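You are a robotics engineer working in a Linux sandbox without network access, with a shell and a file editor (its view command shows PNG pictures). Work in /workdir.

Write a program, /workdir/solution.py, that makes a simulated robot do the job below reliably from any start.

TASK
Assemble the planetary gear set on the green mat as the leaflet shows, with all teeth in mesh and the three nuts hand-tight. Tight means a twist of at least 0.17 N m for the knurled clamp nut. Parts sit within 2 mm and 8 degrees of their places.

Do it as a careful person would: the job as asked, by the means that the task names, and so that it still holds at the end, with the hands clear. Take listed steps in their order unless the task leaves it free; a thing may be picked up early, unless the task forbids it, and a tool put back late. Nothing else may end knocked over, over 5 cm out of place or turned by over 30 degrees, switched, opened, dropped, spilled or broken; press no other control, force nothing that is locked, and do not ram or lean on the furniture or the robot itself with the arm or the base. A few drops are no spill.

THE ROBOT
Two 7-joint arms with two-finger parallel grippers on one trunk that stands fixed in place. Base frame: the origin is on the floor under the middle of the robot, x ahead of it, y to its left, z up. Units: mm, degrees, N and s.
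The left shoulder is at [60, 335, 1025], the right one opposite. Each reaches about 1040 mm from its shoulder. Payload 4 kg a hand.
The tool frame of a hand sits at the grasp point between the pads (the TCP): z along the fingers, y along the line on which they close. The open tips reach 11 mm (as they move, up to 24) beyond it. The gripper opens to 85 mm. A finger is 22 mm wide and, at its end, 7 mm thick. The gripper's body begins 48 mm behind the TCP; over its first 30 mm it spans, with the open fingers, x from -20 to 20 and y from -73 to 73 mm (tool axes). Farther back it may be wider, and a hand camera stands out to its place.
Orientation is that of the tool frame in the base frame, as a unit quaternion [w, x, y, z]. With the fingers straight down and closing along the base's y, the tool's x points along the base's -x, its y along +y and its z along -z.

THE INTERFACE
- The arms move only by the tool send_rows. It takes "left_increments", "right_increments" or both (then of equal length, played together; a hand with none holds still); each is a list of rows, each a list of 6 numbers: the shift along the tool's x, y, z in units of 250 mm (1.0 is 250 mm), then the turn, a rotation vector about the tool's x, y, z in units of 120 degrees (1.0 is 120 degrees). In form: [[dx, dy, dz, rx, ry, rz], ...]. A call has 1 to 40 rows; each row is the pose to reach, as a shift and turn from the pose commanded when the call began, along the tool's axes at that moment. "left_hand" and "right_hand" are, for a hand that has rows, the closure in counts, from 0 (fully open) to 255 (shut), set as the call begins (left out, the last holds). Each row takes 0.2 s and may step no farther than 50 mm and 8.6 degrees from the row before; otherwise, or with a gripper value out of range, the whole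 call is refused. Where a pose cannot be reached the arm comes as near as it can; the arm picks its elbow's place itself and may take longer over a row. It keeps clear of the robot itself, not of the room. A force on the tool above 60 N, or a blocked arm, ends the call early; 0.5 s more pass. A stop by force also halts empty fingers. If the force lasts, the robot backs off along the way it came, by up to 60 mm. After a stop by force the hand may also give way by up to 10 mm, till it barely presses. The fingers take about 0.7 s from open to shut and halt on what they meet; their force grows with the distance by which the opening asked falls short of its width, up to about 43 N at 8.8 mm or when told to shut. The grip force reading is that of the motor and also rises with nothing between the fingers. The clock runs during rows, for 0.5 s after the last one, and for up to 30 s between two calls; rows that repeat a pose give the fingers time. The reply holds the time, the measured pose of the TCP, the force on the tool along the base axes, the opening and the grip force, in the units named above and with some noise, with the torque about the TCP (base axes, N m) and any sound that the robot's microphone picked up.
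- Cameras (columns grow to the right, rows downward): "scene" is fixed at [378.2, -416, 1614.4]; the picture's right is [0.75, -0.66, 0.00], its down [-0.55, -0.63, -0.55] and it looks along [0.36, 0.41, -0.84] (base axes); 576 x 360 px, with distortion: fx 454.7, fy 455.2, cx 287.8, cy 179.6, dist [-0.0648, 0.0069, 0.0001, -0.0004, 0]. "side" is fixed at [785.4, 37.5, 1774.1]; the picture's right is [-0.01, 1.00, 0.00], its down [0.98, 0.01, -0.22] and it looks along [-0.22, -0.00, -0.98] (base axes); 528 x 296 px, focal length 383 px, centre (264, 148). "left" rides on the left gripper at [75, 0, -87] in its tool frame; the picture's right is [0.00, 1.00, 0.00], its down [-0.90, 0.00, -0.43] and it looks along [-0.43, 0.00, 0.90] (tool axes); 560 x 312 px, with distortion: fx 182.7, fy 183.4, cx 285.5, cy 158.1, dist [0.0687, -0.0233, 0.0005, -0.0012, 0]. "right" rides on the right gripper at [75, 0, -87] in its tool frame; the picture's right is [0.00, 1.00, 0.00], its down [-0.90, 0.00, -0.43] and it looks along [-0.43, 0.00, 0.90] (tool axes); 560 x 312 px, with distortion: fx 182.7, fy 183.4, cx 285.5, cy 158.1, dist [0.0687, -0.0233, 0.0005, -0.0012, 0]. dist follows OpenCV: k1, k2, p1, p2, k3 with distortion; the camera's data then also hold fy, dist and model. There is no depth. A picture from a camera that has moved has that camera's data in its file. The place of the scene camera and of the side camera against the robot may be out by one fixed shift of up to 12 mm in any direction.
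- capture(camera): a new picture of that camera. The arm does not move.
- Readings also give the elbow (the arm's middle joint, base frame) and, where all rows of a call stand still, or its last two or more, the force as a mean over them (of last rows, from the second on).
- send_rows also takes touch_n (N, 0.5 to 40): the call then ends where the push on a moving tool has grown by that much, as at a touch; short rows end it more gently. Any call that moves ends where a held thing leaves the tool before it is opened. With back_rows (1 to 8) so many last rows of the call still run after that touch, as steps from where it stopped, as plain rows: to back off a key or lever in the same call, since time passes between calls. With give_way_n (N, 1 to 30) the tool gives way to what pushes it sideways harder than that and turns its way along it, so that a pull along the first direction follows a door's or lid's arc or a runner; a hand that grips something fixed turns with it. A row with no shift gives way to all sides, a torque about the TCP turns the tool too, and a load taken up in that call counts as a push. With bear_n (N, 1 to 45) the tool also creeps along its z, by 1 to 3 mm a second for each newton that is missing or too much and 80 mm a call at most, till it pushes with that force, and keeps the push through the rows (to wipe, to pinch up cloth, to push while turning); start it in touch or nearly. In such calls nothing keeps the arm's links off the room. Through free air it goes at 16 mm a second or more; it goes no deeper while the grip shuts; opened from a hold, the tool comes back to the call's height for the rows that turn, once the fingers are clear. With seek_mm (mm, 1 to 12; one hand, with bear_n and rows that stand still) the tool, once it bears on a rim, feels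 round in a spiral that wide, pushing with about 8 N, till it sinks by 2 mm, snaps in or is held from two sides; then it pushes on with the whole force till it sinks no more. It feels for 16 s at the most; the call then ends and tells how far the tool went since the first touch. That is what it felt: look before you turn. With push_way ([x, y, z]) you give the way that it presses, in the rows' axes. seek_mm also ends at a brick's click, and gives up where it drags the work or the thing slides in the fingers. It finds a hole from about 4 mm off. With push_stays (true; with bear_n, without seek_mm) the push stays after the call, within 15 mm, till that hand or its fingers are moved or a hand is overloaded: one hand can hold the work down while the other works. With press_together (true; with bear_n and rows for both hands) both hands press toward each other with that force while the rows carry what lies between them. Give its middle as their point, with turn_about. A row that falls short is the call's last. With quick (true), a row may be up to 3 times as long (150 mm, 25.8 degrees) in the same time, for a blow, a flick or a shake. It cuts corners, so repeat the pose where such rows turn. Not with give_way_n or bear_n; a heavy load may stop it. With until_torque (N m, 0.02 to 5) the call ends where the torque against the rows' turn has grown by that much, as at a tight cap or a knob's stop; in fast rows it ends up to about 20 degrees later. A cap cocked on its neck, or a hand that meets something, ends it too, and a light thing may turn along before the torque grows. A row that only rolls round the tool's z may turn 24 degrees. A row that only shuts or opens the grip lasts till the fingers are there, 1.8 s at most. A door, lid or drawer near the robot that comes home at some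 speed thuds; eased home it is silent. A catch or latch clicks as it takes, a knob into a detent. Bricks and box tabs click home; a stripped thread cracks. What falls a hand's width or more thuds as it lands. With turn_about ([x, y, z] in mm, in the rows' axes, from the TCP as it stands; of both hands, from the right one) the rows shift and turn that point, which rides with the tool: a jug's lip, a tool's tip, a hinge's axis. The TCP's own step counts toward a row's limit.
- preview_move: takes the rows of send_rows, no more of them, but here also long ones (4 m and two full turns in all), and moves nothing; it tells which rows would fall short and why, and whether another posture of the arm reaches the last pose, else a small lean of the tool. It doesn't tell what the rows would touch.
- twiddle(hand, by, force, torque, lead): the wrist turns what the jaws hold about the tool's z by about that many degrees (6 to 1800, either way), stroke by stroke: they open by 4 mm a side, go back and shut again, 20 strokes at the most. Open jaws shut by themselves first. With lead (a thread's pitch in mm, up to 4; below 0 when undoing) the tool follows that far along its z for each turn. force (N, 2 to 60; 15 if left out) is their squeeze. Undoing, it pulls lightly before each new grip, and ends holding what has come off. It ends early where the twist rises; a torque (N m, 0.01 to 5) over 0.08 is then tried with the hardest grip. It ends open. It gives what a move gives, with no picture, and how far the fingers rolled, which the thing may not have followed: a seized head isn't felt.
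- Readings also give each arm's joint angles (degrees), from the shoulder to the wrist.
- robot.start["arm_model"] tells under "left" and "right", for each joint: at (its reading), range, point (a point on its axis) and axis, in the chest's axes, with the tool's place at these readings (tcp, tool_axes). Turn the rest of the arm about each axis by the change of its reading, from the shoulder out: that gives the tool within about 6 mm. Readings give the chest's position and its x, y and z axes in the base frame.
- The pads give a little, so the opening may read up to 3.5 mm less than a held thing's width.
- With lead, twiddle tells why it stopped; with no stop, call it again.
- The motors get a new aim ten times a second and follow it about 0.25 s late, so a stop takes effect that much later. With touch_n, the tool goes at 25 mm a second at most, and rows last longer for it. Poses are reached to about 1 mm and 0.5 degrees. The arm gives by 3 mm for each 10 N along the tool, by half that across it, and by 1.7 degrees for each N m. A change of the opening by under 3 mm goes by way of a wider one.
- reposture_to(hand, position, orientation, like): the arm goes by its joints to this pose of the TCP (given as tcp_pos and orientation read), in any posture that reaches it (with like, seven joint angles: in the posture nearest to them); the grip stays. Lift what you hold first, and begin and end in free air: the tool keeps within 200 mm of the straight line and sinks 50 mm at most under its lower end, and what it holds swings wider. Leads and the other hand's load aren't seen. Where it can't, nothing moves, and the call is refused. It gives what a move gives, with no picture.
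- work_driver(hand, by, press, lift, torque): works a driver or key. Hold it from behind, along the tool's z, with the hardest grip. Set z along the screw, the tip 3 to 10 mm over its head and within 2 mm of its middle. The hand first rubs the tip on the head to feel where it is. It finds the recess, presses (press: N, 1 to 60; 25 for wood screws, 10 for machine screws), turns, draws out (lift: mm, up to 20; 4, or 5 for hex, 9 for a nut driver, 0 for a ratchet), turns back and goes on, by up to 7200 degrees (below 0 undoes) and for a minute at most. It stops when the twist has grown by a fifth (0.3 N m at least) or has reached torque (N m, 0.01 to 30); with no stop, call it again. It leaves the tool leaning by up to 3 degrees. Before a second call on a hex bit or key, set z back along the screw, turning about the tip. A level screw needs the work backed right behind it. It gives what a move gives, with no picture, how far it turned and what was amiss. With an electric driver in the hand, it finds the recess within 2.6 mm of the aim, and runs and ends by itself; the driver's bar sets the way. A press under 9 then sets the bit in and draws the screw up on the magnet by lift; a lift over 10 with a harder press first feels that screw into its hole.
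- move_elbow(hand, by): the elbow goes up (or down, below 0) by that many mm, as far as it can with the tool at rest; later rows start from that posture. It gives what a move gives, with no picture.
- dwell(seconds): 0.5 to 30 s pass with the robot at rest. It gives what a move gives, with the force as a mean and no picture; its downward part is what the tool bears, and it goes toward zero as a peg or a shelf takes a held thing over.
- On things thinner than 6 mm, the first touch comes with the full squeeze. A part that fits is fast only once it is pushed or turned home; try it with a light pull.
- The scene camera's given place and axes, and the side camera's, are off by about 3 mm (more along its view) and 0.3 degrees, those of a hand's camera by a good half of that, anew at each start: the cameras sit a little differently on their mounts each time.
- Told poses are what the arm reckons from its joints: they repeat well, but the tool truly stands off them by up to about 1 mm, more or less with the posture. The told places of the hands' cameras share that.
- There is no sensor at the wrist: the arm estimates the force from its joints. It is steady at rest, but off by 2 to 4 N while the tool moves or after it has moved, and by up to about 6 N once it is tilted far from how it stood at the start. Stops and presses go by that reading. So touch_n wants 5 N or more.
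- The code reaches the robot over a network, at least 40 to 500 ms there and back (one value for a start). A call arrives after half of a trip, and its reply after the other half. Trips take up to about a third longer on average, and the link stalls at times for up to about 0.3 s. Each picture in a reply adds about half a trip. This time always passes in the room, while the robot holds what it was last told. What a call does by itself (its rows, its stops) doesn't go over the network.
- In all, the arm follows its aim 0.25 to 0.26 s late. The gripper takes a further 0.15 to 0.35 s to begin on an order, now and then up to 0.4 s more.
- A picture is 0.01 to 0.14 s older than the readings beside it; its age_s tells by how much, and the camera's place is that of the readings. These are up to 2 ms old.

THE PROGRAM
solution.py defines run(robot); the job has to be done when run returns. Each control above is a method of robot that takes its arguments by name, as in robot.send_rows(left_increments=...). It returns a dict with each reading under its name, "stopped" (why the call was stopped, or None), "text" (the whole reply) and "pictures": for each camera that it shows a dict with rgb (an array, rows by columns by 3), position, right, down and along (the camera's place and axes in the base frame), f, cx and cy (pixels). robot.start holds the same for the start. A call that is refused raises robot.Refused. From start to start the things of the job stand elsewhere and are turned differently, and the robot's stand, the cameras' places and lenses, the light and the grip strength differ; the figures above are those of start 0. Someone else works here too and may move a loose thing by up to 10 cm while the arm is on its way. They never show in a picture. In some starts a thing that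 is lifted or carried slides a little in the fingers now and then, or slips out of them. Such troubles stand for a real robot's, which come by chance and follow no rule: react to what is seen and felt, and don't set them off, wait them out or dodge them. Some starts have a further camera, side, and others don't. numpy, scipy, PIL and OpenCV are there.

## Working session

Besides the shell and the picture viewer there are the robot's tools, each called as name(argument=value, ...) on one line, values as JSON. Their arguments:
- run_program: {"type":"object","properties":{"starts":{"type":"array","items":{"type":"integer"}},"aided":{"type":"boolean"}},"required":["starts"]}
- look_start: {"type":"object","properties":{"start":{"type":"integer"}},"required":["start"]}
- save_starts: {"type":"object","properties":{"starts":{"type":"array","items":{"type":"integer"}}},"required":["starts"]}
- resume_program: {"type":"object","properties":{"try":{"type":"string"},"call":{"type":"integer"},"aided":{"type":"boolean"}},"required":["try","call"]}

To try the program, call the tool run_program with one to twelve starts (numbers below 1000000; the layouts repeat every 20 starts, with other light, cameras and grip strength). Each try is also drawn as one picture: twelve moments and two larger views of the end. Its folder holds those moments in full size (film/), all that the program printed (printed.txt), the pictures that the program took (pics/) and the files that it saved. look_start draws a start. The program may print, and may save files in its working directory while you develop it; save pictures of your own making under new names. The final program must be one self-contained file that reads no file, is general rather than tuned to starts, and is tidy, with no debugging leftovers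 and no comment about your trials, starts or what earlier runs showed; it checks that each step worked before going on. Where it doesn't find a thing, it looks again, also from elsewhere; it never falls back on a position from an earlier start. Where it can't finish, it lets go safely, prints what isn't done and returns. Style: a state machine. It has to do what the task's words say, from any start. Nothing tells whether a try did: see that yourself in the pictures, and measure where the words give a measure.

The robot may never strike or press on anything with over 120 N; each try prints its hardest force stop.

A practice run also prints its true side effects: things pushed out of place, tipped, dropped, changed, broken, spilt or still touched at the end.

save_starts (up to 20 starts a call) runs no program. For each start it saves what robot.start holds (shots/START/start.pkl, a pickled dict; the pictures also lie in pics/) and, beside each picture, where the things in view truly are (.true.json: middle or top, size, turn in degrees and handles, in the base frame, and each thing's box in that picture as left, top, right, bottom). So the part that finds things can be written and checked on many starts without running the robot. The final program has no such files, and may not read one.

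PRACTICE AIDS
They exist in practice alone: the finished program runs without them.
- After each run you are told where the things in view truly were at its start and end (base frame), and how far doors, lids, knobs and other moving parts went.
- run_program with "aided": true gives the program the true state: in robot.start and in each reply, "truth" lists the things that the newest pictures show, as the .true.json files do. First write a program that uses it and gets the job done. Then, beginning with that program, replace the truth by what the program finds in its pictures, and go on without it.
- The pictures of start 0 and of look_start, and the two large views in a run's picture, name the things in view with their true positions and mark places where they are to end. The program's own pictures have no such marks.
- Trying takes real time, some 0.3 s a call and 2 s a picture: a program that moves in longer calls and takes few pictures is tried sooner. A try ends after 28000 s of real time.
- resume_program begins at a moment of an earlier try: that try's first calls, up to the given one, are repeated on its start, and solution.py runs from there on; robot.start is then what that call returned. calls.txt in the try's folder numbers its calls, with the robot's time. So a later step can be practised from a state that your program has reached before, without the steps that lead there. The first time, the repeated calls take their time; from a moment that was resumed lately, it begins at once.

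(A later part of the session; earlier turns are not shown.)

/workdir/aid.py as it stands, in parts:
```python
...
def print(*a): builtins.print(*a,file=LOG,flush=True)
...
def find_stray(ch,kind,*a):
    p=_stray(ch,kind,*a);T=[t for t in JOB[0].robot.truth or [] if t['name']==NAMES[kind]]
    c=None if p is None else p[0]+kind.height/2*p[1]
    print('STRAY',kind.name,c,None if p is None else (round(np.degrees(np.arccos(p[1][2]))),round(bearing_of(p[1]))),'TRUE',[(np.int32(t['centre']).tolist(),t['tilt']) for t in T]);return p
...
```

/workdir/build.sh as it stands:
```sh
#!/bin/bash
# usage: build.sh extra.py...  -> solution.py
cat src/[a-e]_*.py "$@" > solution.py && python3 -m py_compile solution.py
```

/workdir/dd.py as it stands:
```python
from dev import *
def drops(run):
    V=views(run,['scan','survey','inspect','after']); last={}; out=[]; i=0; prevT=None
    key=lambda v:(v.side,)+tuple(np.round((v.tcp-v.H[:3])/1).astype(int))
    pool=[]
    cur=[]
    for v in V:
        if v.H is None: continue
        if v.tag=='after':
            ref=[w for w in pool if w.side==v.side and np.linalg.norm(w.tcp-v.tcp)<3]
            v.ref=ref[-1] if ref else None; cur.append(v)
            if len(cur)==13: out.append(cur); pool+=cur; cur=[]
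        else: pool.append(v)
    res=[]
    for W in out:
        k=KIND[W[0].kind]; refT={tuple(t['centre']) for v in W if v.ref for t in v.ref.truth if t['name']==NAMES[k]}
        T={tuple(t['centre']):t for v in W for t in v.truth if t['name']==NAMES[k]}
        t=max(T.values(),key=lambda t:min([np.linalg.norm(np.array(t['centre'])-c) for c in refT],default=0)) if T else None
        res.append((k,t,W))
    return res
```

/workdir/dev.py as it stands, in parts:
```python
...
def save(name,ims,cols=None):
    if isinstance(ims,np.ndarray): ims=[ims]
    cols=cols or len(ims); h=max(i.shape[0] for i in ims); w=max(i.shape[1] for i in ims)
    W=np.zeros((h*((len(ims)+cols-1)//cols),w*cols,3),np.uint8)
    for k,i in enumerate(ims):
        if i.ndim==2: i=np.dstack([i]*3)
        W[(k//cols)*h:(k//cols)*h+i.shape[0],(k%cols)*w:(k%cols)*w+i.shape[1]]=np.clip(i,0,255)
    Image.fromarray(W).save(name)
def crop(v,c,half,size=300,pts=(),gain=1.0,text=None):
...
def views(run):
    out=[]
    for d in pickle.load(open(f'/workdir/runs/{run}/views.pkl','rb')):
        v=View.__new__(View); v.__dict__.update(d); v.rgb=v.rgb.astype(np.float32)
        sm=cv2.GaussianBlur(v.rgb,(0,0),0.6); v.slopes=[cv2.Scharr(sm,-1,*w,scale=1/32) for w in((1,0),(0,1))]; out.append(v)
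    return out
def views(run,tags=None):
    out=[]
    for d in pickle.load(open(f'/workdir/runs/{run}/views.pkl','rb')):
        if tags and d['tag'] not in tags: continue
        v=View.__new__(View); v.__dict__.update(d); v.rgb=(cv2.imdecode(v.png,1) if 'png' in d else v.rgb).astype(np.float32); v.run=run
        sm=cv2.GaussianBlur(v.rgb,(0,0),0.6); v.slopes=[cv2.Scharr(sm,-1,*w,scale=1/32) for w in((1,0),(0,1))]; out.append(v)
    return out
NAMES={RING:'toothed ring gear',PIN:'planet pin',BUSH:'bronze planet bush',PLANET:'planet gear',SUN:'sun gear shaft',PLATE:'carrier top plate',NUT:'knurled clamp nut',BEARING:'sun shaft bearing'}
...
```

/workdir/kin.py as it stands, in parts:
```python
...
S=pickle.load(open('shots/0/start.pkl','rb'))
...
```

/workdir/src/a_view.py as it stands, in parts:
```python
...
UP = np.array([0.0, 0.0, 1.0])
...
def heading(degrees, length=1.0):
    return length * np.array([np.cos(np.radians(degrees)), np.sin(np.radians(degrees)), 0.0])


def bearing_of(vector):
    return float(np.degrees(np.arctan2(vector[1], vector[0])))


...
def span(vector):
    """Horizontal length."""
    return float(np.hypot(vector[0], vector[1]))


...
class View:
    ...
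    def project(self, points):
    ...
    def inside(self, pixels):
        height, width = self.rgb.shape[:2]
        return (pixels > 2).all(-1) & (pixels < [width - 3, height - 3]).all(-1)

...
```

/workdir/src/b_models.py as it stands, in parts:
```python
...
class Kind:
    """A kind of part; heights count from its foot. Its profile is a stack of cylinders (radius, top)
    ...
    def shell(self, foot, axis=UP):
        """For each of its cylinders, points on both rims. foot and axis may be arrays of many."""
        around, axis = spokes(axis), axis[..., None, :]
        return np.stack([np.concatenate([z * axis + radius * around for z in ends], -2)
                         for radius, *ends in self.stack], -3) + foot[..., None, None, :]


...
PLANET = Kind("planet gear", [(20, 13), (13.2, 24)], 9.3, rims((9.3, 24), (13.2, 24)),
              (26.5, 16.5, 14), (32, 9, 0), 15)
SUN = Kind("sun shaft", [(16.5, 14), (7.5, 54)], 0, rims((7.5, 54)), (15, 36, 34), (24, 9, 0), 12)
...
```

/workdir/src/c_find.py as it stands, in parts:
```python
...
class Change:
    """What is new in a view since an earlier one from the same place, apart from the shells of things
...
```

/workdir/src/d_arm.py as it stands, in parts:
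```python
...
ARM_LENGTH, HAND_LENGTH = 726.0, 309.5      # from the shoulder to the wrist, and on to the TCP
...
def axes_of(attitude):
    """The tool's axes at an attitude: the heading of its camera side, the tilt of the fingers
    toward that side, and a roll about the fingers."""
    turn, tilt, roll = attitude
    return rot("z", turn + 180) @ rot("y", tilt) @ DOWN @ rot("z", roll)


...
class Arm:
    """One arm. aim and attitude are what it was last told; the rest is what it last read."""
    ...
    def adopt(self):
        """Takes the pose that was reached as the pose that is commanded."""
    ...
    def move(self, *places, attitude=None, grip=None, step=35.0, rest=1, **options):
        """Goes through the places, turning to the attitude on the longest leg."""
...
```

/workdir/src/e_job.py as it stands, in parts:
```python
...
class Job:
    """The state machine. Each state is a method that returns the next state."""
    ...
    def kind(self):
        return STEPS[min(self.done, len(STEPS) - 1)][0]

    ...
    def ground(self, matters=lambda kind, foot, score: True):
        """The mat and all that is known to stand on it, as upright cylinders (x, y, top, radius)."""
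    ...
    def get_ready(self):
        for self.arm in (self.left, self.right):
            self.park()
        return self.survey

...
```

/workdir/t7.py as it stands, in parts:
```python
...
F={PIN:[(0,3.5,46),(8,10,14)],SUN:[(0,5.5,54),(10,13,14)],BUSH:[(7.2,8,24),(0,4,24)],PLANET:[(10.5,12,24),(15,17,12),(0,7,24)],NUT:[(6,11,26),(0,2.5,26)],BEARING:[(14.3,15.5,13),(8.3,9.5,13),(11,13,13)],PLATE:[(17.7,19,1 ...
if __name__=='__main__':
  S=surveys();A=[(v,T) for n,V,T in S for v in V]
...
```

```bash
cd /workdir; sed -n 138,152p runs/023_start3/log.txt | cut -c1-230; sed -n 216,244p runs/023_start2/log.txt | cut -c1-230;  sed -n 236,256p runs/023_start3/calls.txt | cut -c1-200; cat kin.py
```

```text
238 t538 1 r set_down/let_go tcp [-166.2 -270.    35.9] F [ 0.  -1.3  0. ] Tz 0.05 w 22.4 att [-0. 65.  0.] true [-147.6 -270.4  -23.2] tilt 0 yaw 108.0  
   spot planet pin 2  0.61 [0.5 0.  0. ]
243 t551 1 r approach/travel tcp [   4.2 -134.5   56.8] F [-3.6 -1.4  2. ] Tz 0.26 w 34.4 att [ 0. 25.  0.] true [   7.4 -135.4  -19.2] tilt 0 yaw 85.0  
   spot planet pin 3  0.69 [-0.5  0.   0. ]
245 t553 1 r grasp/settle tcp [   3.4 -135.6   51.3] F [ 0.5 -0.9  1.2] Tz 0.13 w 34.4 att [ 0. 22.  0.] true [   7.4 -135.4  -19.2] tilt 0 yaw 85.0  
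246 t555 1 r grasp tcp [   3.5 -135.8   32.3] F [-0.2 -0.3  3.4] Tz 0.07 w 28.3 att [ 0. 22.  0.] true [   7.4 -135.4  -19.2] tilt 0 yaw 85.0  
247 t556 1 r grasp/settle tcp [   3.6 -135.8   32.6] F [-0.5 -1.3  2.3] Tz 0.14 w 28.3 att [ 0. 22.  0.] true [   7.4 -135.4  -19.2] tilt 0 yaw 85.0  
248 t558 1 r grasp/settle tcp [   4.1 -135.5   32.6] F [-0.7 -1.   2.5] Tz 0.30 w 28.3 att [ 0. 22.  0.] true [   7.4 -135.4  -19.2] tilt 0 yaw 85.0  
249 t560 1 r grasp/set_fingers tcp [   4.1 -135.5   32.7] F [-0.8 -1.7  2.8] Tz 0.29 w 12.0 att [ 0. 22.  0.] true [   7.4 -135.4  -19.2] tilt 0 yaw 85.0  
250 t561 1 r carry/ferry/ferry held [   6.1 -135.3    1.8] F [-1.4 -3.4  1.1] Tz 0.18 w 12.0 att [ 0. 22.  0.] true [   7.4 -135.4    2.8] tilt 0 yaw 85.0 t-e [ 1.3 -0.1  1. ]  
251 t563 1 r carry/ferry/ferry held [  2.4 -59.7  31.7] F [-1.2 -1.6  0.2] Tz 0.14 w 12.0 att [ 0. 22.  0.] true [  3.4 -60.4  32.8] tilt 0 yaw 85.0 t-e [ 1.  -0.7  1.1]  
planet pin: it did not get to its place (out of reach)
252 t564 1 r recover/rest held [  2.7 -59.9  32.4] F [-1.1  0.5  1.2] Tz 0.15 w 12.0 att [ 0. 21.  0.] true [  3.4 -60.4  33.8] tilt 0 yaw 85.0 t-e [ 0.7 -0.5  1.4]  
253 t566 1 r recover held [  2.  -58.7  46.4] F [-0.6 -2.2  1.3] Tz 0.25 w 12.0 att [ 1. 22.  0.] true [  2.4 -59.4  46.8] tilt 0 yaw 85.0 t-e [ 0.4 -0.6  0.4]  
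planet pin: the right hand did not get to its place (out of reach)
369 t829 2 l set_down held [-173.7  208.8  -34.3] F [1.  3.4 1.6] Tz -0.12 w 17.2 att [ 0. 64.  0.] true [-172.1  209.1  -33.5] tilt 0 yaw -104.0 t-e [1.6 0.3 0.8] STOP 
370 t831 2 l set_down/let_go tcp [-193.3  208.6  -10.9] F [0.3 3.6 1.1] Tz -0.10 w 27.6 att [ 0. 65.  0.] true [-172.1  209.1  -33.5] tilt 0 yaw -104.0  
371 t833 2 l set_down/let_go tcp [-193.1  209.    19.1] F [ 1.9  3.3 -0.5] Tz -0.19 w 27.6 att [ 0. 65.  0.] true [-172.1  209.1  -33.5] tilt 0 yaw -104.0  
372 t840 2 l choose/use/park/travel tcp [-191.3  208.7   54.1] F [ 0.5  3.  -0.3] Tz -0.20 w 85.3 att [ 0. 65.  0.] true [-172.1  209.1  -33.5] tilt 0 yaw -104.0  
bush: the left hand did not get to its place (out of reach)
373 t841 2 l recover/rest tcp [-191.5  208.2   53.9] F [0.6 3.4 0.3] Tz -0.29 w 85.3 att [ 0. 64.  0.] true [-172.1  209.1  -33.5] tilt 0 yaw -104.0  
374 t843 2 l recover/let_go tcp [-191.4  208.2   54. ] F [0.6 3.7 0.4] Tz -0.31 w 85.3 att [ 0. 64.  0.] true [-172.1  209.1  -33.5] tilt 0 yaw -104.0  
375 t844 2 l recover/let_go tcp [-189.9  207.4   60.7] F [0.3 2.8 1. ] Tz -0.26 w 85.3 att [ 0. 64.  0.] true [-172.1  209.1  -33.5] tilt 0 yaw -104.0  
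bush: the left hand did not get to its place (out of reach)
376 t846 2 l recover/rest tcp [-189.9  207.5   60.7] F [0.3 2.5 1.1] Tz -0.22 w 85.3 att [ 0. 64.  0.] true [-172.1  209.1  -33.5] tilt 0 yaw -104.0  
377 t847 2 l recover/let_go tcp [-189.9  207.5   60.7] F [0.2 2.4 1.1] Tz -0.21 w 85.3 att [ 0. 64.  0.] true [-172.1  209.1  -33.5] tilt 0 yaw -104.0  
378 t849 2 l recover/let_go tcp [-188.   206.4   68. ] F [ 0.7  3.2 -0.6] Tz -0.32 w 85.3 att [ 0. 64.  0.] true [-172.1  209.1  -33.5] tilt 0 yaw -104.0  
bush: the left hand did not get to its place (out of reach)
379 t850 2 l recover/rest tcp [-188.1  206.5   67.8] F [ 1.5  3.  -0.5] Tz -0.27 w 85.3 att [ 0. 64.  0.] true [-172.1  209.1  -33.5] tilt 0 yaw -104.0  
380 t852 2 l recover/let_go tcp [-188.1  206.5   67.8] F [ 1.9  3.2 -0.3] Tz -0.29 w 85.3 att [ 0. 64.  0.] true [-172.1  209.1  -33.5] tilt 0 yaw -104.0  
381 t853 2 l recover/let_go tcp [-186.4  206.    75.4] F [ 0.7  3.4 -0.4] Tz -0.25 w 85.3 att [ 0. 64.  0.] true [-172.1  209.1  -33.5] tilt 0 yaw -104.0  
bush: the left hand did not get to its place (out of reach)
382 t854 2 l recover/rest tcp [-186.5  206.    75.2] F [1.4 3.7 0. ] Tz -0.30 w 85.3 att [ 1. 65.  0.] true [-172.1  209.1  -33.5] tilt 0 yaw -104.0  
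383 t856 2 l recover/let_go tcp [-186.5  206.1   75.3] F [ 1.6  3.6 -0.7] Tz -0.27 w 85.3 att [ 1. 65.  0.] true [-172.1  209.1  -33.5] tilt 0 yaw -104.0  
384 t858 2 l recover/let_go tcp [-184.7  205.8   90. ] F [ 0.5  3.2 -1.3] Tz -0.22 w 85.3 att [ 1. 65.  0.] true [-172.1  209.1  -33.5] tilt 0 yaw -104.0  
bush: the left hand did not get to its place (out of reach)
385 t859 2 l recover/rest tcp [-184.7  205.7   90. ] F [ 0.8  3.4 -0.9] Tz -0.23 w 85.3 att [ 1. 65.  0.] true [-172.1  209.1  -33.5] tilt 0 yaw -104.0  
386 t861 2 l recover/let_go tcp [-184.7  205.7   90. ] F [ 0.6  3.2 -1.1] Tz -0.21 w 85.3 att [ 1. 65.  0.] true [-172.1  209.1  -33.5] tilt 0 yaw -104.0  
387 t863 2 l recover/let_go tcp [-182.6  204.8  120.1] F [ 1.6  3.  -0.4] Tz -0.25 w 85.3 att [ 1. 65.  0.] true [-172.1  209.1  -33.5] tilt 0 yaw -104.0  
388 t866 2 l search/use/park/travel tcp [-257.8  360.1  197.2] F [ 1.7  0.  -1.3] Tz -0.14 w 85.3 att [ 1. 65.  0.] true [-172.1  209.1  -33.5] tilt 0 yaw -104.0  
   spot bush 1 placed
   spot bush 1 placed
   spot bush 1 placed
   spot bush 1 placed
236 534.4 s send_rows
237 536.6 s send_rows
238 538.5 s send_rows
239 541.6 s send_rows
240 542.0 s capture
241 546.2 s send_rows
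242 546.5 s capture
243 550.9 s send_rows
244 551.3 s capture
245 552.8 s send_rows
246 554.9 s send_rows
247 556.2 s send_rows
248 557.5 s send_rows
249 559.7 s send_rows
250 561.2 s send_rows
251 563.1 s send_rows
252 564.5 s dwell
253 566.4 s send_rows
254 567.7 s dwell
255 569.6 s send_rows
256 571.0 s dwell
import numpy as np, pickle
from scipy.spatial.transform import Rotation as Rot
from scipy.optimize import least_squares, minimize
S=pickle.load(open('shots/0/start.pkl','rb'))
def fk(side,q):
    m=S['arm_model'][side]; R=np.eye(3); t=np.zeros(3)
    for a,p,ax,qq in zip(m['at'],m['point'],m['axis'],q):
        p=np.array(p); Rj=Rot.from_rotvec(np.array(ax)/np.linalg.norm(ax)*np.radians(qq-a)).as_matrix()
        t=t+R@(p-Rj@p); R=R@Rj
    return R@np.array(m['tcp'])+t+S['chest position'], R@np.array(m['tool_axes']).T
def ik(side,p,R,q0=None):
    m=S['arm_model'][side]; q0=np.array(m['at'] if q0 is None else q0,float); lo,hi=np.array(m['range']).T
    def f(q):
        P,Q=fk(side,q); return np.r_[P-p,300*Rot.from_matrix(Q@R.T).as_rotvec(),0.01*(q-q0)]
    r=least_squares(f,q0,bounds=(lo,hi)); return r.x,np.linalg.norm(r.fun[:6])
```

```bash
cd /workdir; python3 -c "
from kin import *
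for s in ('left','right'):
    m=S['arm_model'][s]; print(s); print(np.round(m['at'])); print(m['range']); print(np.round(m['point'])); print(np.round(m['axis'],2))
"; cat > solution.py <<'E'
import numpy as np
def run(robot):
    r=robot.start
    print(r['text'])
    p=robot.preview_move(right_increments=[[0,0,-0.1,0,0,0],[0,0,-0.3,0,0,0]])
    print(p['text'])
    for by in (150,150):
        r=robot.move_elbow(hand='right',by=by)
        print(r['text'])
    p=robot.preview_move(right_increments=[[0,0,-0.1,0,0,0],[0,0,-0.3,0,0,0]])
    print(p['text'])
E
```

```text
left
[ -4.  20. -42.  87.  14.  79. 141.]
[[-175.0, 175.0], [-126.0, 126.0], [-175.0, 175.0], [2.0, 145.0], [-175.0, 175.0], [-117.0, 117.0], [-175.0, 175.0]]
[[  60.  330. -128.]
 [  60.  335.    0.]
 [ 130.  347.  198.]
 [ 198.  347.  397.]
 [ 354.  214.  358.]
 [ 434.  149.  338.]
 [ 435.  149.  170.]]
[[ 0.    0.   -1.  ]
 [-0.07  1.    0.  ]
 [ 0.34  0.03  0.94]
 [ 0.57  0.79 -0.23]
 [ 0.76 -0.62 -0.19]
 [ 0.63  0.78  0.  ]
 [ 0.    0.   -1.  ]]
right
[-41.  18. -77.  88.  18.  88. 144.]
[[-175.0, 175.0], [-126.0, 126.0], [-175.0, 175.0], [2.0, 145.0], [-175.0, 175.0], [-117.0, 117.0], [-175.0, 175.0]]
[[  60. -330. -128.]
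 [  56. -334.    0.]
 [ 102. -381.  200.]
 [ 148. -419.  402.]
 [ 313. -292.  396.]
 [ 398. -230.  392.]
 [ 398. -229.  224.]]
[[ 0.    0.    1.  ]
 [ 0.65  0.76  0.  ]
 [-0.23  0.2  -0.95]
 [-0.55  0.78  0.3 ]
 [-0.81 -0.59  0.04]
 [-0.59  0.81  0.  ]
 [-0.   -0.    1.  ]]
```

resume_program(try="023_start3", call=251, aided=true)

```text
start 3: the program ran to its end; ended at 566 s after 4 calls; force stops 0; side effects: pg pin is still touched; picture: runs/024_start3/film.png
truly, at the start (base frame, mm): toothed ring gear middle [620.0, 225.0, 737.0], turned -128.0 degrees; planet pin middle [645.0, -95.0, 755.0], turned 137.0 degrees; bronze planet bush middle [584.0, -123.0, 742.0], turned -92.0 degrees; planet gear middle [659.0, -172.0, 742.0], turned 38.0 degrees; planet pin middle [695.0, -95.0, 755.0], turned -13.0 degrees; bronze planet bush middle [686.0, -229.0, 742.0], turned 163.0 degrees; planet gear middle [686.0, -306.0, 742.0], turned 1.0 degrees; planet pin middle [745.0, -95.0, 755.0], turned 85.0 degrees; bronze planet bush middle [576.0, -27.0, 742.0], turned -140.0 degrees; planet gear middle [762.0, -166.0, 742.0], turned 129.0 degrees; sun gear shaft middle [564.0, 341.0, 757.0], turned 20.0 degrees; carrier top plate middle [771.0, 197.0, 739.0], turned -168.0 degrees; sun shaft bearing middle [735.0, -230.0, 736.0], turned 176.0 degrees; knurled clamp nut middle [620.0, 386.0, 743.0], turned -28.0 degrees; knurled clamp nut middle [785.0, 298.0, 743.0], turned 9.0 degrees; knurled clamp nut middle [827.0, 358.0, 743.0], turned 30.0 degrees
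truly, at the end (base frame, mm): toothed ring gear middle [705.0, 40.0, 771.0], turned -77.0 degrees; planet pin middle [645.0, -95.0, 755.0], turned 137.0 degrees; bronze planet bush middle [584.0, -123.0, 742.0], turned -92.0 degrees; planet gear middle [659.0, -172.0, 742.0], turned 38.0 degrees; planet pin middle [590.0, -230.0, 751.0], turned 108.0 degrees; bronze planet bush middle [686.0, -229.0, 742.0], turned 163.0 degrees; planet gear middle [686.0, -306.0, 742.0], turned 1.0 degrees; planet pin middle [741.0, -20.0, 808.0], turned 85.0 degrees; bronze planet bush middle [576.0, -27.0, 742.0], turned -140.0 degrees; planet gear middle [762.0, -166.0, 742.0], turned 129.0 degrees; sun gear shaft middle [564.0, 341.0, 757.0], turned 20.0 degrees; carrier top plate middle [771.0, 197.0, 739.0], turned -168.0 degrees; sun shaft bearing middle [735.0, -230.0, 736.0], turned 176.0 degrees; knurled clamp nut middle [620.0, 386.0, 743.0], turned -28.0 degrees; knurled clamp nut middle [785.0, 298.0, 743.0], turned 9.0 degrees; knurled clamp nut middle [827.0, 358.0, 743.0], turned 30.0 degrees
 [480.6, 400.6, 960.1]
left_orientation: [-0.002, 1.0, -0.002, 0.004]
left_ft_force: [0.5, 0.3, 0.7]
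left_ft_torque: [-0.05, 0.1, 0.05]
left_grip_width: 85.1
left_finger_force: 0.1
left_joint angles: [-26.4, 22.5, -23.4, 97.2, 10.1, 61.9, 0.2]
left_elbow: [199.1, 406.2, 1414.8]
right_tcp_pos: [737.7, -19.5, 837.6]
right_orientation: [-0.001, 0.983, 0.003, 0.185]
right_ft_force: [-1.2, -1.6, 0.2]
right_ft_torque: [0.07, -0.52, 0.14]
right_grip_width: 12.0
right_finger_force: 43.0
right_joint angles: [54.1, 81.1, 94.8, 57.1, 93.5, -77.6, -175.9]
right_elbow: [314.0, -0.1, 1084.0]
right hand out of reach, approached as far as the arm can: row 5 (row 5: joint 7 at its end (1 is at the shoulder); short by 4.0 mm and 0.0 degrees)
right joints allow a turn about the tool's z of: [0.0, -350.0]
chest position: [0.1, 0.1, 1024.7]
chest axes: [[1.0, 0.0, -0.0001], [0.0, 1.0, 0.0], [0.0001, 0.0, 1.0]]
every row is in reach
time_s: 564.7
left_tcp_pos: [480.6, 400.5, 960.1]
left_orientation: [-0.002, 1.0, -0.002, 0.004]
left_ft_force: [0.8, 0.2, 1.2]
left_ft_torque: [-0.08, 0.16, 0.03]
left_grip_width: 85.1
left_finger_force: 0.0
left_joint angles: [-26.4, 22.5, -23.4, 97.2, 10.1, 61.9, 0.2]
left_elbow: [199.1, 406.2, 1414.8]
right_tcp_pos: [737.8, -19.5, 838.8]
right_orientation: [-0.002, 0.982, 0.002, 0.188]
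right_ft_force: [-1.8, -0.8, 1.5]
right_ft_torque: [-0.1, -0.67, 0.11]
right_grip_width: 12.0
right_finger_force: 43.1
right_joint angles: [54.4, 80.5, 93.7, 57.9, 94.3, -76.5, -175.5]
right_elbow: [311.9, 1.0, 1088.1]
right hand out of reach, approached as far as the arm can: row 1
chest position: [0.1, 0.1, 1024.7]
chest axes: [[1.0, 0.0, 0.0], [0.0, 1.0, 0.0], [0.0, 0.0, 1.0]]
time_s: 565.9
left_tcp_pos: [480.6, 400.5, 960.1]
left_orientation: [-0.002, 1.0, -0.002, 0.004]
left_ft_force: [0.8, 0.2, 1.2]
left_ft_torque: [-0.07, 0.15, 0.05]
left_grip_width: 85.1
left_finger_force: 0.0
left_joint angles: [-26.4, 22.5, -23.4, 97.2, 10.1, 61.9, 0.2]
left_elbow: [199.1, 406.2, 1414.8]
right_tcp_pos: [737.7, -19.5, 838.5]
right_orientation: [-0.002, 0.982, 0.002, 0.188]
right_ft_force: [-2.4, -0.7, 1.2]
right_ft_torque: [-0.13, -0.74, 0.13]
right_grip_width: 12.0
right_finger_force: 43.2
right_joint angles: [54.4, 80.5, 93.7, 57.9, 94.3, -76.5, -175.5]
right_elbow: [311.9, 1.0, 1088.1]
right hand out of reach, approached as far as the arm can: row 1
chest position: [0.1, 0.1, 1024.7]
chest axes: [[1.0, 0.0, 0.0], [0.0, 1.0, 0.0], [0.0, 0.0, 1.0]]
every row is in reach
```

```bash
cd /workdir; for d in runs/01[5-9]* runs/02*; do echo $d $(stat -c %y $d/solution.py | cut -c12-19) $(stat -c %y $d/film.png | cut -c12-19) $(tail -1 $d/calls.txt) $(ls $d/pics | wc -l); done; du -sh runs; df -h /workdir | tail -1; cat t16.py
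```

```text
runs/015_start2 17:45:27 00:00:00 46 294.4 s twiddle 12
runs/016_start2 17:54:38 00:00:00 66 334.4 s send_rows 0
runs/017_start2 18:03:35 00:00:00 101 710.3 s capture 18
runs/018_start2 18:23:59 00:00:00 52 105.0 s capture 46
runs/018_start5 18:23:59 00:00:00 46 86.7 s capture 42
runs/019_start5 18:28:15 00:00:00 62 98.7 s send_rows 18
runs/019_start6 18:28:12 00:00:00 61 89.6 s send_rows 18
runs/019_start7 18:28:11 00:00:00 70 116.2 s send_rows 20
runs/020_start5 18:32:38 00:00:00 229 372.1 s capture 130
runs/020_start7 18:32:36 00:00:00 276 459.3 s capture 152
runs/021_start1 19:12:55 00:00:00 679 1766.9 s send_rows 166
runs/021_start10 19:12:54 00:00:00 154 291.9 s send_rows 68
runs/021_start11 19:12:55 00:00:00 197 381.2 s send_rows 72
runs/021_start4 19:12:55 00:00:00 574 1451.4 s send_rows 286
runs/022_start10 20:13:36 00:00:00 535 812.7 s send_rows 390
runs/022_start11 20:13:36 00:00:00 630 1055.3 s send_rows 472
runs/023_start2 21:06:29 00:00:00 1674 4053.3 s send_rows 1346
runs/023_start3 21:06:29 00:00:00 275 608.7 s send_rows 144
runs/024_start3 23:44:12 00:00:00 255 566.3 s preview_move 0
1.2G	runs
/dev/vda        252G  2.6G   79G   4% /
from dd import *
import time,sys,dev
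for a in sys.argv[1:]:
    if '=' in a: P[a.split('=')[0]]=eval(a.split('=')[1])
def ground(H):
    h=H[:3];g=[(*h[:2],h[2]-34,1e4),(*h[:2],h[2]-23,78),(*h[:2],h[2],66)]
    g+=[(*(h+rot('z',H[3])@[i*58,j*66,0])[:2],h[2]-23,15) for i in(-1,1) for j in(-1,1)]
    g+=[(*(h+heading(a,57.5))[:2],h[2]+14,5.5) for a in range(0,360,8)]
    g+=[(*(h+heading(H[3]+a,40))[:2],h[2]+t,r) for a in POST_ANGLES for t,r in((25,7),(42,4))]
    g+=[(x,h[1]-135,h[2]-18,15) for x in range(635,760,10)]
    return g
ims=[]
for r in [a for a in sys.argv[1:] if '=' not in a]:
    for k,t,W in drops(r):
        c=np.array(t['centre'],float); H=W[0].H[:3]; sg=1 if W[0].side=='left' else -1
        if c[2]<700 or (c[1]-H[1])*sg<-70: continue
        now={tuple(x['centre']) for v in W for x in v.truth}
        blind=[]
        for v in W:
            for x in (v.ref.truth if v.ref else []):
                kk=[q for q in NAMES if NAMES[q]==x['name']][0]
                if x['tilt']<3 and min(np.linalg.norm(np.array(x['centre'])-n) for n in now)>3: blind.append(kk.shell(np.array(x['centre'])-kk.height/2*UP))
        if span(c-H)<95:
            V=[v for v in W[9:] if v.ref]; mid=H-[0,0,34]; reach=110; known=[]
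        else:
            V=W[:9]; mid=H+[10,25+195*sg,-34]; reach=(250,220); known=[Kind('',[(62,45)],0,None).shell(H)]
        if not V: print('no ref'); continue
        NOTES.clear();t0=time.time();C=[Change(v,v.ref,blind,known) for v in V];p=find_stray(C,k,mid,reach,ground(W[0].H))
        print(r[-2:],k.name,np.int32(t['centre']),t['tilt'],'->',*([None] if p is None else ((p[0]+k.height/2*p[1]-c).round(1),round(np.degrees(np.arccos(p[1][2]))))),' | '.join('%.2f %.2f %.2f %d'%(a,b,m,span(q-c)) for a,b,m,q in NOTES),'%.0fs'%(time.time()-t0))
        for v in sorted(V,key=lambda v:span(v.eye-c))[:2]:
            ims.append(crop(v,c,32,150,[] if p is None else [k.shell(*p).reshape(-1,3)]))
save('v/a.png',ims,10)ls: cannot access 'runs/016_start2/pics': No such file or directory
ls: cannot access 'runs/024_start3/pics': No such file or directory
```

```bash
cd /workdir; cat > x3.py <<'E'

def bend(A,place,att):
    h=axes_of(att)[:,2]; w=place-HAND_LENGTH*h-A.shoulder; d=np.linalg.norm(w)
    el=np.arcsin(w[2]/d)-np.arccos(np.clip((314**2+d*d-420**2)/(628*d),-1,1))
    o=heading(bearing_of(w)); f=o*np.cos(el)+UP*np.sin(el); n=o*np.sin(el)-UP*np.cos(el)
    return int(d),round(float(h@n),2),round(float(h@np.cross(f,n)),2)
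def run(robot):
    last={}
    _r=Arm.read
    def read(A,r):
        _r(A,r); A.q=np.int32(r[A.side+'_joint angles']); A.el=np.int32(r[A.side+'_elbow']); A.keys=list(r)
    Arm.read=read
    J=Job(robot); J.get_ready(); print(J.left.keys)
    for A in (J.left,J.right):
        J.arm=A; home=A.q.copy(); print(A.side,'home',A.q,A.el)
        def show(tag,ok):
            print('  ',tag,ok,A.q,A.el,bend(A,A.aim,A.attitude),[l[-90:] for l in A.text.split('\n') if 'out of reach' in l])
        for x,y in ((590,200),(590,320)):
            p=np.array([x,y*A.sign,850.])
            for turn in (-90,-60,-35,60,90):
                turn*=A.sign
                print(A.side,p,turn)
                show('-25',A.move(p+60*UP,p,attitude=(turn,-25,0)))
                show(' 65',A.move(p,attitude=(turn,65,0)))
                show('prk',A.move(p+60*UP,[480,400*A.sign,960],attitude=(0,0,0)))
                if np.abs(A.q-home).max()>45:
                    t=float(robot.dwell(seconds=.5)['time_s'])
                    try:
                        r=robot.reposture_to(hand=A.side,position=[480,400*A.sign,960],orientation=[0,1,0,0],like=home.tolist()); A.read(r); A.attitude=np.zeros(3); A.adopt(); show('REP %.0fs'%(r['time_s']-t),True)
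                    except robot.Refused as e: print('refused',e)
E
./build.sh x3.py
```

```text
(no output)
```

run_program(starts=[3])

```text
start 3: the program ran to its end; ended at 260 s after 64 calls; force stops 0; side effects: none; picture: runs/025_start3/film.png
truly, at the start (base frame, mm): toothed ring gear middle [620.0, 225.0, 737.0], turned -128.0 degrees; planet pin middle [645.0, -95.0, 755.0], turned 137.0 degrees; bronze planet bush middle [584.0, -123.0, 742.0], turned -92.0 degrees; planet gear middle [659.0, -172.0, 742.0], turned 38.0 degrees; planet pin middle [695.0, -95.0, 755.0], turned -13.0 degrees; bronze planet bush middle [686.0, -229.0, 742.0], turned 163.0 degrees; planet gear middle [686.0, -306.0, 742.0], turned 1.0 degrees; planet pin middle [745.0, -95.0, 755.0], turned 85.0 degrees; bronze planet bush middle [576.0, -27.0, 742.0], turned -140.0 degrees; planet gear middle [762.0, -166.0, 742.0], turned 129.0 degrees; sun gear shaft middle [564.0, 341.0, 757.0], turned 20.0 degrees; carrier top plate middle [771.0, 197.0, 739.0], turned -168.0 degrees; sun shaft bearing middle [735.0, -230.0, 736.0], turned 176.0 degrees; knurled clamp nut middle [620.0, 386.0, 743.0], turned -28.0 degrees; knurled clamp nut middle [785.0, 298.0, 743.0], turned 9.0 degrees; knurled clamp nut middle [827.0, 358.0, 743.0], turned 30.0 degrees
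truly, at the end (base frame, mm): toothed ring gear middle [620.0, 225.0, 737.0], turned -128.0 degrees; planet pin middle [645.0, -95.0, 755.0], turned 137.0 degrees; bronze planet bush middle [584.0, -123.0, 742.0], turned -92.0 degrees; planet gear middle [659.0, -172.0, 742.0], turned 38.0 degrees; planet pin middle [695.0, -95.0, 755.0], turned -13.0 degrees; bronze planet bush middle [686.0, -229.0, 742.0], turned 163.0 degrees; planet gear middle [686.0, -306.0, 742.0], turned 1.0 degrees; planet pin middle [745.0, -95.0, 755.0], turned 85.0 degrees; bronze planet bush middle [576.0, -27.0, 742.0], turned -140.0 degrees; planet gear middle [762.0, -166.0, 742.0], turned 129.0 degrees; sun gear shaft middle [564.0, 341.0, 757.0], turned 20.0 degrees; carrier top plate middle [771.0, 197.0, 739.0], turned -168.0 degrees; sun shaft bearing middle [735.0, -230.0, 736.0], turned 176.0 degrees; knurled clamp nut middle [620.0, 386.0, 743.0], turned -28.0 degrees; knurled clamp nut middle [785.0, 298.0, 743.0], turned 9.0 degrees; knurled clamp nut middle [827.0, 358.0, 743.0], turned 30.0 degrees
 62   3] [ 201 -391 1416] (490, 0.88, 0.0) []
right [ 590. -200.  850.] 60
   -25 True [ 14  59 -21  55  30  91  25] [ 411 -249 1242] (653, 0.97, -0.26) []
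    65 True [-56  81 -69 113  27   5  64] [ 280 -682 1094] (406, -0.12, 0.88) []
   prk True [-27  23 -25  97  10  62   0] [ 200 -411 1413] (490, 0.88, 0.0) []
right [ 590. -200.  850.] 35
   -25 True [  9  63 -24  45  26  99   7] [ 432 -272 1212] (679, 0.99, -0.12) []
    65 True [-28  55 -29 132  31 -53  25] [ 363 -498 1263] (304, -0.72, 0.58) []
   prk True [-33  24 -34  96  15  63  -4] [ 199 -430 1408] (490, 0.88, 0.0) []
right [ 590. -200.  850.] -60
   -25 True [ -9  53 -22  69  -5  70 -63] [ 389 -389 1280] (605, 0.88, 0.37) []
    65 True [  58   61   24   86   47   62 -135] [ 261  -18 1225] (544, 0.42, -0.88) []
   prk True [-33  24 -34  97  15  63  -5] [ 198 -429 1410] (490, 0.88, 0.0) []
right [ 590. -200.  850.] -90
   -25 True [-11  45 -18  86 -15  50 -82] [ 350 -393 1324] (540, 0.7, 0.42) []
    65 True [  45   74   22   49   30   97 -128] [ 348  -44 1137] (674, 0.65, -0.71) []
   prk True [-31  23 -29  96  12  62  -2] [ 200 -421 1410] (490, 0.88, 0.0) []
right [ 590. -320.  850.] 90
   -25 True [ -2  50 -33  81  50  74  44] [ 380 -353 1297] (559, 0.79, -0.41) []
    65 True [-54  86 -72  70  12  70  98] [ 294 -678 1056] (594, 0.59, 0.81) []
   prk True [-30  23 -28  96  12  62  -2] [ 200 -418 1412] (490, 0.88, 0.0) []
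right [ 590. -320.  850.] 60
   -25 True [ -2  56 -31  65  40  86  28] [ 408 -351 1260] (618, 0.93, -0.31) []
    65 True [-70  86 -75 103  26  27  72] [ 193 -728 1054] (453, 0.16, 0.91) []
   prk True [-33  24 -33  96  14  63  -4] [ 199 -429 1409] (490, 0.88, 0.0) []
right [ 590. -320.  850.] 35
   -25 True [ -3  60 -30  55  33  94  12] [ 423 -361 1235] (652, 0.98, -0.19) []
    65 True [-59  63 -46 126  48 -29  28] [ 245 -654 1217] (336, -0.42, 0.79) []
   prk True [-40  27 -45  96  20  64 -10] [ 199 -459 1400] (490, 0.88, 0.0) []
right [ 590. -320.  850.] -60
   -25 True [-23  55 -29  66   2  75 -57] [ 375 -471 1265] (612, 0.92, 0.33) []
    65 True [  47   55   21  103   66   53 -149] [ 302  -78 1259] (469, 0.22, -0.9) []
   prk True [-38  26 -41  96  18  64  -8] [ 199 -448 1403] (490, 0.88, 0.0) []
right [ 590. -320.  850.] -90
   -25 True [-26  47 -23  82  -8  57 -75] [ 334 -472 1310] (552, 0.77, 0.41) []
    65 True [  38   65   19   70   38   82 -133] [ 366  -95 1194] (608, 0.61, -0.79) []
   prk True [-34  25 -36  96  16  63  -6] [ 199 -436 1407] (490, 0.88, 0.0) []
```

```bash
cd /workdir; cat runs/025_start3/printed.txt | cut -c1-220
```

```text
['stopped', 'text', 'time_s', 'left_tcp_pos', 'left_orientation', 'left_ft_force', 'left_ft_torque', 'left_grip_width', 'left_finger_force', 'left_joint angles', 'left_elbow', 'right_tcp_pos', 'right_orientation', 'right
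left home [-7 20  3 97 -1 61 11] [ 206  354 1418]
left [590. 200. 850.] -90
   -25 True [ 21  50 -10  70  30  74  48] [ 365  218 1291] (602, 0.87, 0.38) []
    65 True [-44  76 -57  82  -8  53 108] [ 347  620 1127] (551, 0.44, -0.87) []
   prk True [-16  21  -9  97   3  61   6] [ 202  378 1418] (490, 0.88, 0.0) []
left [590. 200. 850.] -60
   -25 True [ 16  58 -14  55  26  89  28] [ 405  236 1247] (653, 0.97, 0.26) []
    65 True [-56  80 -68 113  17   4  74] [ 280  679 1102] (406, -0.12, -0.88) []
   prk True [-22  21 -18  97   7  61   2] [ 199  396 1415] (490, 0.88, 0.0) []
left [590. 200. 850.] -35
   -25 True [ 11  63 -18  45  21  98   9] [ 427  258 1217] (679, 0.99, 0.12) []
    65 True [-32  58 -35 132  27 -50  31] [ 357  524 1251] (304, -0.72, -0.58) []
   prk True [-27  23 -25  96  10  62   0] [ 200  411 1413] (490, 0.88, 0.0) []
left [590. 200. 850.] 60
   -25 True [ -6  51 -16  69 -10  70 -60] [ 388  372 1286] (605, 0.88, -0.37) []
    65 True [  61   62   32   87   40   59 -130] [ 243    1 1214] (544, 0.42, 0.88) []
   prk True [-29  23 -27  97  11  62  -1] [ 198  415 1412] (490, 0.88, 0.0) []
left [590. 200. 850.] 90
   -25 True [ -8  44 -14  86 -19  51 -79] [ 349  378 1327] (540, 0.7, -0.42) []
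    65 True [  46   74   26   48   27   97 -126] [ 343   38 1135] (674, 0.65, 0.71) []
   prk True [-27  22 -24  97  10  62   0] [ 199  407 1414] (490, 0.88, 0.0) []
left [590. 320. 850.] -90
   -25 True [ -1  49 -29  81  47  72  46] [ 376  342 1301] (559, 0.79, 0.41) []
    65 True [-54  84 -68  71   7  70 101] [ 296  674 1073] (594, 0.59, -0.81) []
   prk True [-27  22 -25  96  11  62  -1] [ 199  411 1412] (490, 0.88, 0.0) []
left [590. 320. 850.] -60
   -25 True [  0  55 -27  65  38  85  29] [ 405  340 1265] (618, 0.93, 0.31) []
    65 True [-70  86 -74 103  22  26  76] [ 193  728 1060] (453, 0.16, -0.91) []
   prk True [-31  23 -30  97  13  62  -2] [ 199  422 1410] (490, 0.88, 0.0) []
left [590. 320. 850.] -35
   -25 True [ -3  60 -28  55  31  94  13] [ 422  358 1235] (652, 0.98, 0.19) []
    65 True [-59  64 -47 126  46 -28  31] [ 243  660 1212] (336, -0.42, -0.79) []
   prk True [-38  26 -41  96  19  64  -8] [ 199  447 1404] (490, 0.88, 0.0) []
left [590. 320. 850.] 60
   -25 True [-22  55 -27  66   1  75 -57] [ 375  467 1267] (612, 0.92, -0.33) []
    65 True [  49   56   25  103   62   50 -147] [ 293   65 1252] (469, 0.22, 0.9) []
   prk True [-36  25 -37  96  17  63  -7] [ 198  439 1407] (490, 0.88, 0.0) []
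left [590. 320. 850.] 90
   -25 True [-25  46 -21  82 -11  57 -74] [ 334  464 1314] (552, 0.77, -0.41) []
    65 True [  39   66   22   70   36   81 -132] [ 361   89 1191] (608, 0.61, 0.79) []
   prk True [-32  24 -32  96  14  63  -4] [ 198  426 1409] (490, 0.88, 0.0) []
right home [-15  21  -7  97   3  61   6] [ 205 -375 1416]
right [ 590. -200.  850.] 90
   -25 True [ 16  51 -19  71  37  76  44] [ 378 -241 1285] (602, 0.87, -0.38) []
    65 True [-45  80 -64  82   0  53 101] [ 341 -633 1098] (551, 0.44, 0.87) []
   prk True [-21  21 -16  97   6  62   3] [ 201 -391 1416] (490, 0.88, 0.0) []
right [ 590. -200.  850.] 60
   -25 True [ 14  59 -21  55  30  91  25] [ 411 -249 1242] (653, 0.97, -0.26) []
    65 True [-56  81 -69 113  27   5  64] [ 280 -682 1094] (406, -0.12, 0.88) []
   prk True [-27  23 -25  97  10  62   0] [ 200 -411 1413] (490, 0.88, 0.0) []
right [ 590. -200.  850.] 35
   -25 True [  9  63 -24  45  26  99   7] [ 432 -272 1212] (679, 0.99, -0.12) []
    65 True [-28  55 -29 132  31 -53  25] [ 363 -498 1263] (304, -0.72, 0.58) []
   prk True [-33  24 -34  96  15  63  -4] [ 199 -430 1408] (490, 0.88, 0.0) []
right [ 590. -200.  850.] -60
   -25 True [ -9  53 -22  69  -5  70 -63] [ 389 -389 1280] (605, 0.88, 0.37) []
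    65 True [  58   61   24   86   47   62 -135] [ 261  -18 1225] (544, 0.42, -0.88) []
   prk True [-33  24 -34  97  15  63  -5] [ 198 -429 1410] (490, 0.88, 0.0) []
right [ 590. -200.  850.] -90
   -25 True [-11  45 -18  86 -15  50 -82] [ 350 -393 1324] (540, 0.7, 0.42) []
    65 True [  45   74   22   49   30   97 -128] [ 348  -44 1137] (674, 0.65, -0.71) []
   prk True [-31  23 -29  96  12  62  -2] [ 200 -421 1410] (490, 0.88, 0.0) []
right [ 590. -320.  850.] 90
   -25 True [ -2  50 -33  81  50  74  44] [ 380 -353 1297] (559, 0.79, -0.41) []
    65 True [-54  86 -72  70  12  70  98] [ 294 -678 1056] (594, 0.59, 0.81) []
   prk True [-30  23 -28  96  12  62  -2] [ 200 -418 1412] (490, 0.88, 0.0) []
right [ 590. -320.  850.] 60
   -25 True [ -2  56 -31  65  40  86  28] [ 408 -351 1260] (618, 0.93, -0.31) []
    65 True [-70  86 -75 103  26  27  72] [ 193 -728 1054] (453, 0.16, 0.91) []
   prk True [-33  24 -33  96  14  63  -4] [ 199 -429 1409] (490, 0.88, 0.0) []
right [ 590. -320.  850.] 35
   -25 True [ -3  60 -30  55  33  94  12] [ 423 -361 1235] (652, 0.98, -0.19) []
    65 True [-59  63 -46 126  48 -29  28] [ 245 -654 1217] (336, -0.42, 0.79) []
   prk True [-40  27 -45  96  20  64 -10] [ 199 -459 1400] (490, 0.88, 0.0) []
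right [ 590. -320.  850.] -60
   -25 True [-23  55 -29  66   2  75 -57] [ 375 -471 1265] (612, 0.92, 0.33) []
    65 True [  47   55   21  103   66   53 -149] [ 302  -78 1259] (469, 0.22, -0.9) []
   prk True [-38  26 -41  96  18  64  -8] [ 199 -448 1403] (490, 0.88, 0.0) []
right [ 590. -320.  850.] -90
   -25 True [-26  47 -23  82  -8  57 -75] [ 334 -472 1310] (552, 0.77, 0.41) []
    65 True [  38   65   19   70   38   82 -133] [ 366  -95 1194] (608, 0.61, -0.79) []
   prk True [-34  25 -36  96  16  63  -6] [ 199 -436 1407] (490, 0.88, 0.0) []
```

```bash
cd /workdir; cat dd.py; python3 - <<'E'
from dev import *
V=views('023_start2',['scan'])
print(len(V)); 
L=[v for v in V if v.side=='left']
first=L[:9]; now=[v for v in L if v.kind=='sun shaft'][:9]
c=np.array([834,304,743.])
ims=[crop(v,c,50,220,text=str(np.int32(v.eye))) for v in now if v.inside(v.project(c))]
ims+=[crop(v,c,50,220) for v in first if v.inside(v.project(c))]
save('v/a.png',ims,len(ims)//2)
E
```

```text
from dev import *
def drops(run):
    V=views(run,['scan','survey','inspect','after']); last={}; out=[]; i=0; prevT=None
    key=lambda v:(v.side,)+tuple(np.round((v.tcp-v.H[:3])/1).astype(int))
    pool=[]
    cur=[]
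    for v in V:
        if v.H is None: continue
        if v.tag=='after':
            ref=[w for w in pool if w.side==v.side and np.linalg.norm(w.tcp-v.tcp)<3]
            v.ref=ref[-1] if ref else None; cur.append(v)
            if len(cur)==13: out.append(cur); pool+=cur; cur=[]
        else: pool.append(v)
    res=[]
    for W in out:
        k=KIND[W[0].kind]; refT={tuple(t['centre']) for v in W if v.ref for t in v.ref.truth if t['name']==NAMES[k]}
        T={tuple(t['centre']):t for v in W for t in v.truth if t['name']==NAMES[k]}
        t=max(T.values(),key=lambda t:min([np.linalg.norm(np.array(t['centre'])-c) for c in refT],default=0)) if T else None
        res.append((k,t,W))
    return res
504
```

View /workdir/v/a.png

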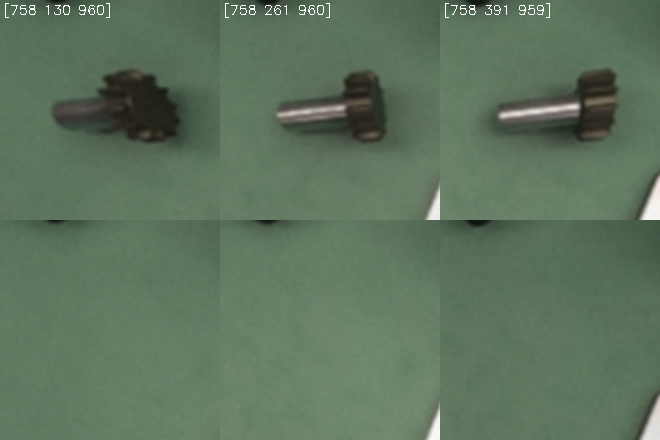

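```bash
cd /workdir; sed -n 376,390p runs/023_start2/log.txt | cut -c1-400; cat > t17.py <<'E'
from dev import *
import time,sys,dev
for f in ('d_arm','e_job'): exec(compile(open(f'src/{f}.py').read(),f,'exec'),dev.__dict__)
from dev import *
def job_for(v,done,truth,skip):
    class A: pass
    j=Job.__new__(Job); j.left=A(); j.right=A(); j.arm=j.left; j.left.housing=v.H; j.done=done
    j.rack=[np.array([x,-95,734.]) for x in (645,695,745)]; j.right.loose=[]
    j.left.loose=[(k,np.array(t['centre'],float)-k.height/2*UP,.8) for t in truth for k in NAMES if NAMES[k]==t['name'] and t['tilt']<3 and span(np.array(t['centre'])-v.H[:3])>80 and k is not skip]
    return j
def alltruth(V): return list({tuple(t['centre']):t for v in V for t in v.truth}.values())
_fs=fit_stray
def fs(ch,kind,place,ground):
    r=_fs(ch,kind,place,ground); print('    cand',place,'->',r[0]+kind.height/2*r[1],round(np.degrees(np.arccos(r[1][2]))),'%.2f'%r[2],len(ch)); return r
dev.fit_stray=fs
def case(first,now,kind,side):
    T0,T=alltruth(first),alltruth(now); j=job_for(now[0],1,T,kind); H=now[0].H[:3]
    gone=[k.shell(np.array(t['centre'],float)-k.height/2*UP) for t in T0 for k in NAMES if NAMES[k]==t['name'] and min(span(np.array(t['centre'])-u['centre']) for u in T)>4]
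    known=[Kind('',[(62,45)],0,None).shell(H)]+[k.shell(f) for k,f,_ in j.loose]
    C=[Change(v,o,gone,known) for v,o in zip(now,first)]
    p=find_stray(C,kind,H+[10,25+195*side,-34],(250,220),j.ground())
    print(kind.name,[(t['centre'],t['tilt']) for t in T if t['name']==NAMES[kind]],'->',*([None] if p is None else (p[0]+kind.height/2*p[1],round(np.degrees(np.arccos(p[1][2]))))))
    return C,p
if __name__=='__main__':
    V=views('023_start2',['scan']); L=[v for v in V if v.side=='left']; R=[v for v in V if v.side=='right']
    ims=[]
    P=[v for v in R if v.kind=='planet gear']
    for first,now,k,sg,c in ((L[:9],[v for v in L if v.kind=='sun shaft'][:9],SUN,1,(834,304,743)),(R[:9],P[:9],PLANET,-1,(815,-97,742)),(R[:9],P[9:18],PLANET,-1,(516,-169,742))):
        C,p=case(first,now,k,sg); c=np.array(c,float)
        for ch in sorted(C,key=lambda ch:span(ch.view.eye-c))[:3]:
            v=ch.view; ims.append(crop(v,c,40,200,[] if p is None else [k.shell(*p).reshape(-1,3)])); rgb=v.rgb; v.rgb=np.dstack([ch.area*127+127]*3); ims.append(crop(v,c,40,200)); v.rgb=rgb
    save('v/a.png',ims,6)
E
python3 t17.py
```

```text
   spot sun shaft 1 placed
   spot sun shaft 1 placed
   spot sun shaft 1 placed
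STRAY sun shaft None None TRUE [([834, 304, 743], 103)]
610 t1333 4 r search/use/park/travel tcp [-226.3 -438.5  196.9] F [-0.6  0.2  1.8] Tz 0.01 w 84.8 att [ 0. 25.  0.] true [129.  264.2 -48. ] tilt 103 yaw -121.0  
STOCK plate:770,207=0.90 bush:565,248=0.83 nut:596,345=0.77 nut:704,348=0.76 nut:903,340=0.73 pin:613,191=0.58 bush:842,287=0.27! pin:843,121=0.27! pin:495,187=0.27! pin:495,330=0.26! pin:495,201=0.25! pin:847,197=0.25! pin:496,71=0.25! pin:843,164=0.24! bush:823,282=0.23!
STRAY sun shaft None None TRUE [([834, 304, 743], 103)]
629 t1391 4 l search/use/park/travel tcp [-225.4  359.6  196.7] F [ 1.2  0.4 -0.9] Tz -0.09 w 85.3 att [ 0. 25.  0.] true [129.6 264.1 -47.5] tilt 103 yaw -121.0  
STOCK bush:584,-248=0.83 gear:664,-270=0.73 gear:575,-171=0.63 pin:644,-95=0.62 bearing:787,-278=0.58 pin:854,-115=0.41! pin:869,-112=0.36! plate:694,-95=0.34! pin:495,57=0.27! pin:495,46=0.27! pin:495,-187=0.26! pin:495,-202=0.25! pin:862,-128=0.23! plate:488,-326=0.23! gear:760,-94=0.21!
STRAY sun shaft None None TRUE [([834, 304, 743], 103)]
STOCK bush:584,-248=0.84 gear:664,-270=0.76 pin:644,-95=0.63 gear:574,-170=0.62 bearing:788,-278=0.55 pin:851,-113=0.44! plate:694,-94=0.37! pin:869,-112=0.34! pin:862,-128=0.27! plate:865,19=0.26! plate:909,-137=0.24! pin:862,-100=0.23! gear:760,-96=0.20! pin:849,-124=0.20!
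666 t1500 4 r search/use/park/travel tcp [-226.6 -437.9  196.9] F [0.  0.1 2.8] Tz -0.12 w 84.8 att [ 0. 25.  0.] true [129.  264.2 -48. ] tilt 103 yaw -121.0  
STOCK plate:771,207=0.89 bush:565,248=0.84 nut:596,345=0.79 nut:704,348=0.74 pin:613,191=0.69 plate:861,171=0.33! bush:841,288=0.26! bush:823,284=0.25! pin:840,123=0.23!
sun shaft: none is in sight
685 t1550 4 l recover/rest tcp [  0.2 369.4  85.1] F [1.4 1.4 1.3] Tz 0.03 w 85.3 att [ 0. 25.  0.] true [129.6 264.1 -47.5] tilt 103 yaw -121.0  
    cand [834.39 287.85 745.53] -> [833.49 304.02 742.57] 102 0.29 5
    cand [636.39 409.85 735.53] -> [638.79 408.15 751.55] 78 -0.08 5
sun shaft [([834.0, 304.0, 743.0], 103)] -> None
    cand [814.98 -96.18 750.99] -> [816.41 -96.91 748.56] 20 0.42 5
planet gear [([663.0, -185.0, 742.0], 0), ([665.0, -270.0, 742.0], 0), ([815.0, -97.0, 742.0], 180)] -> [816.41 -96.91 748.56] 20
    cand [ 512.98 -170.18  750.99] -> [ 514.   -169.61  747.64] 19 0.50 5
planet gear [([663.0, -185.0, 742.0], 0), ([665.0, -270.0, 742.0], 0), ([516.0, -169.0, 742.0], 180)] -> [ 514.   -169.61  747.64] 19
```

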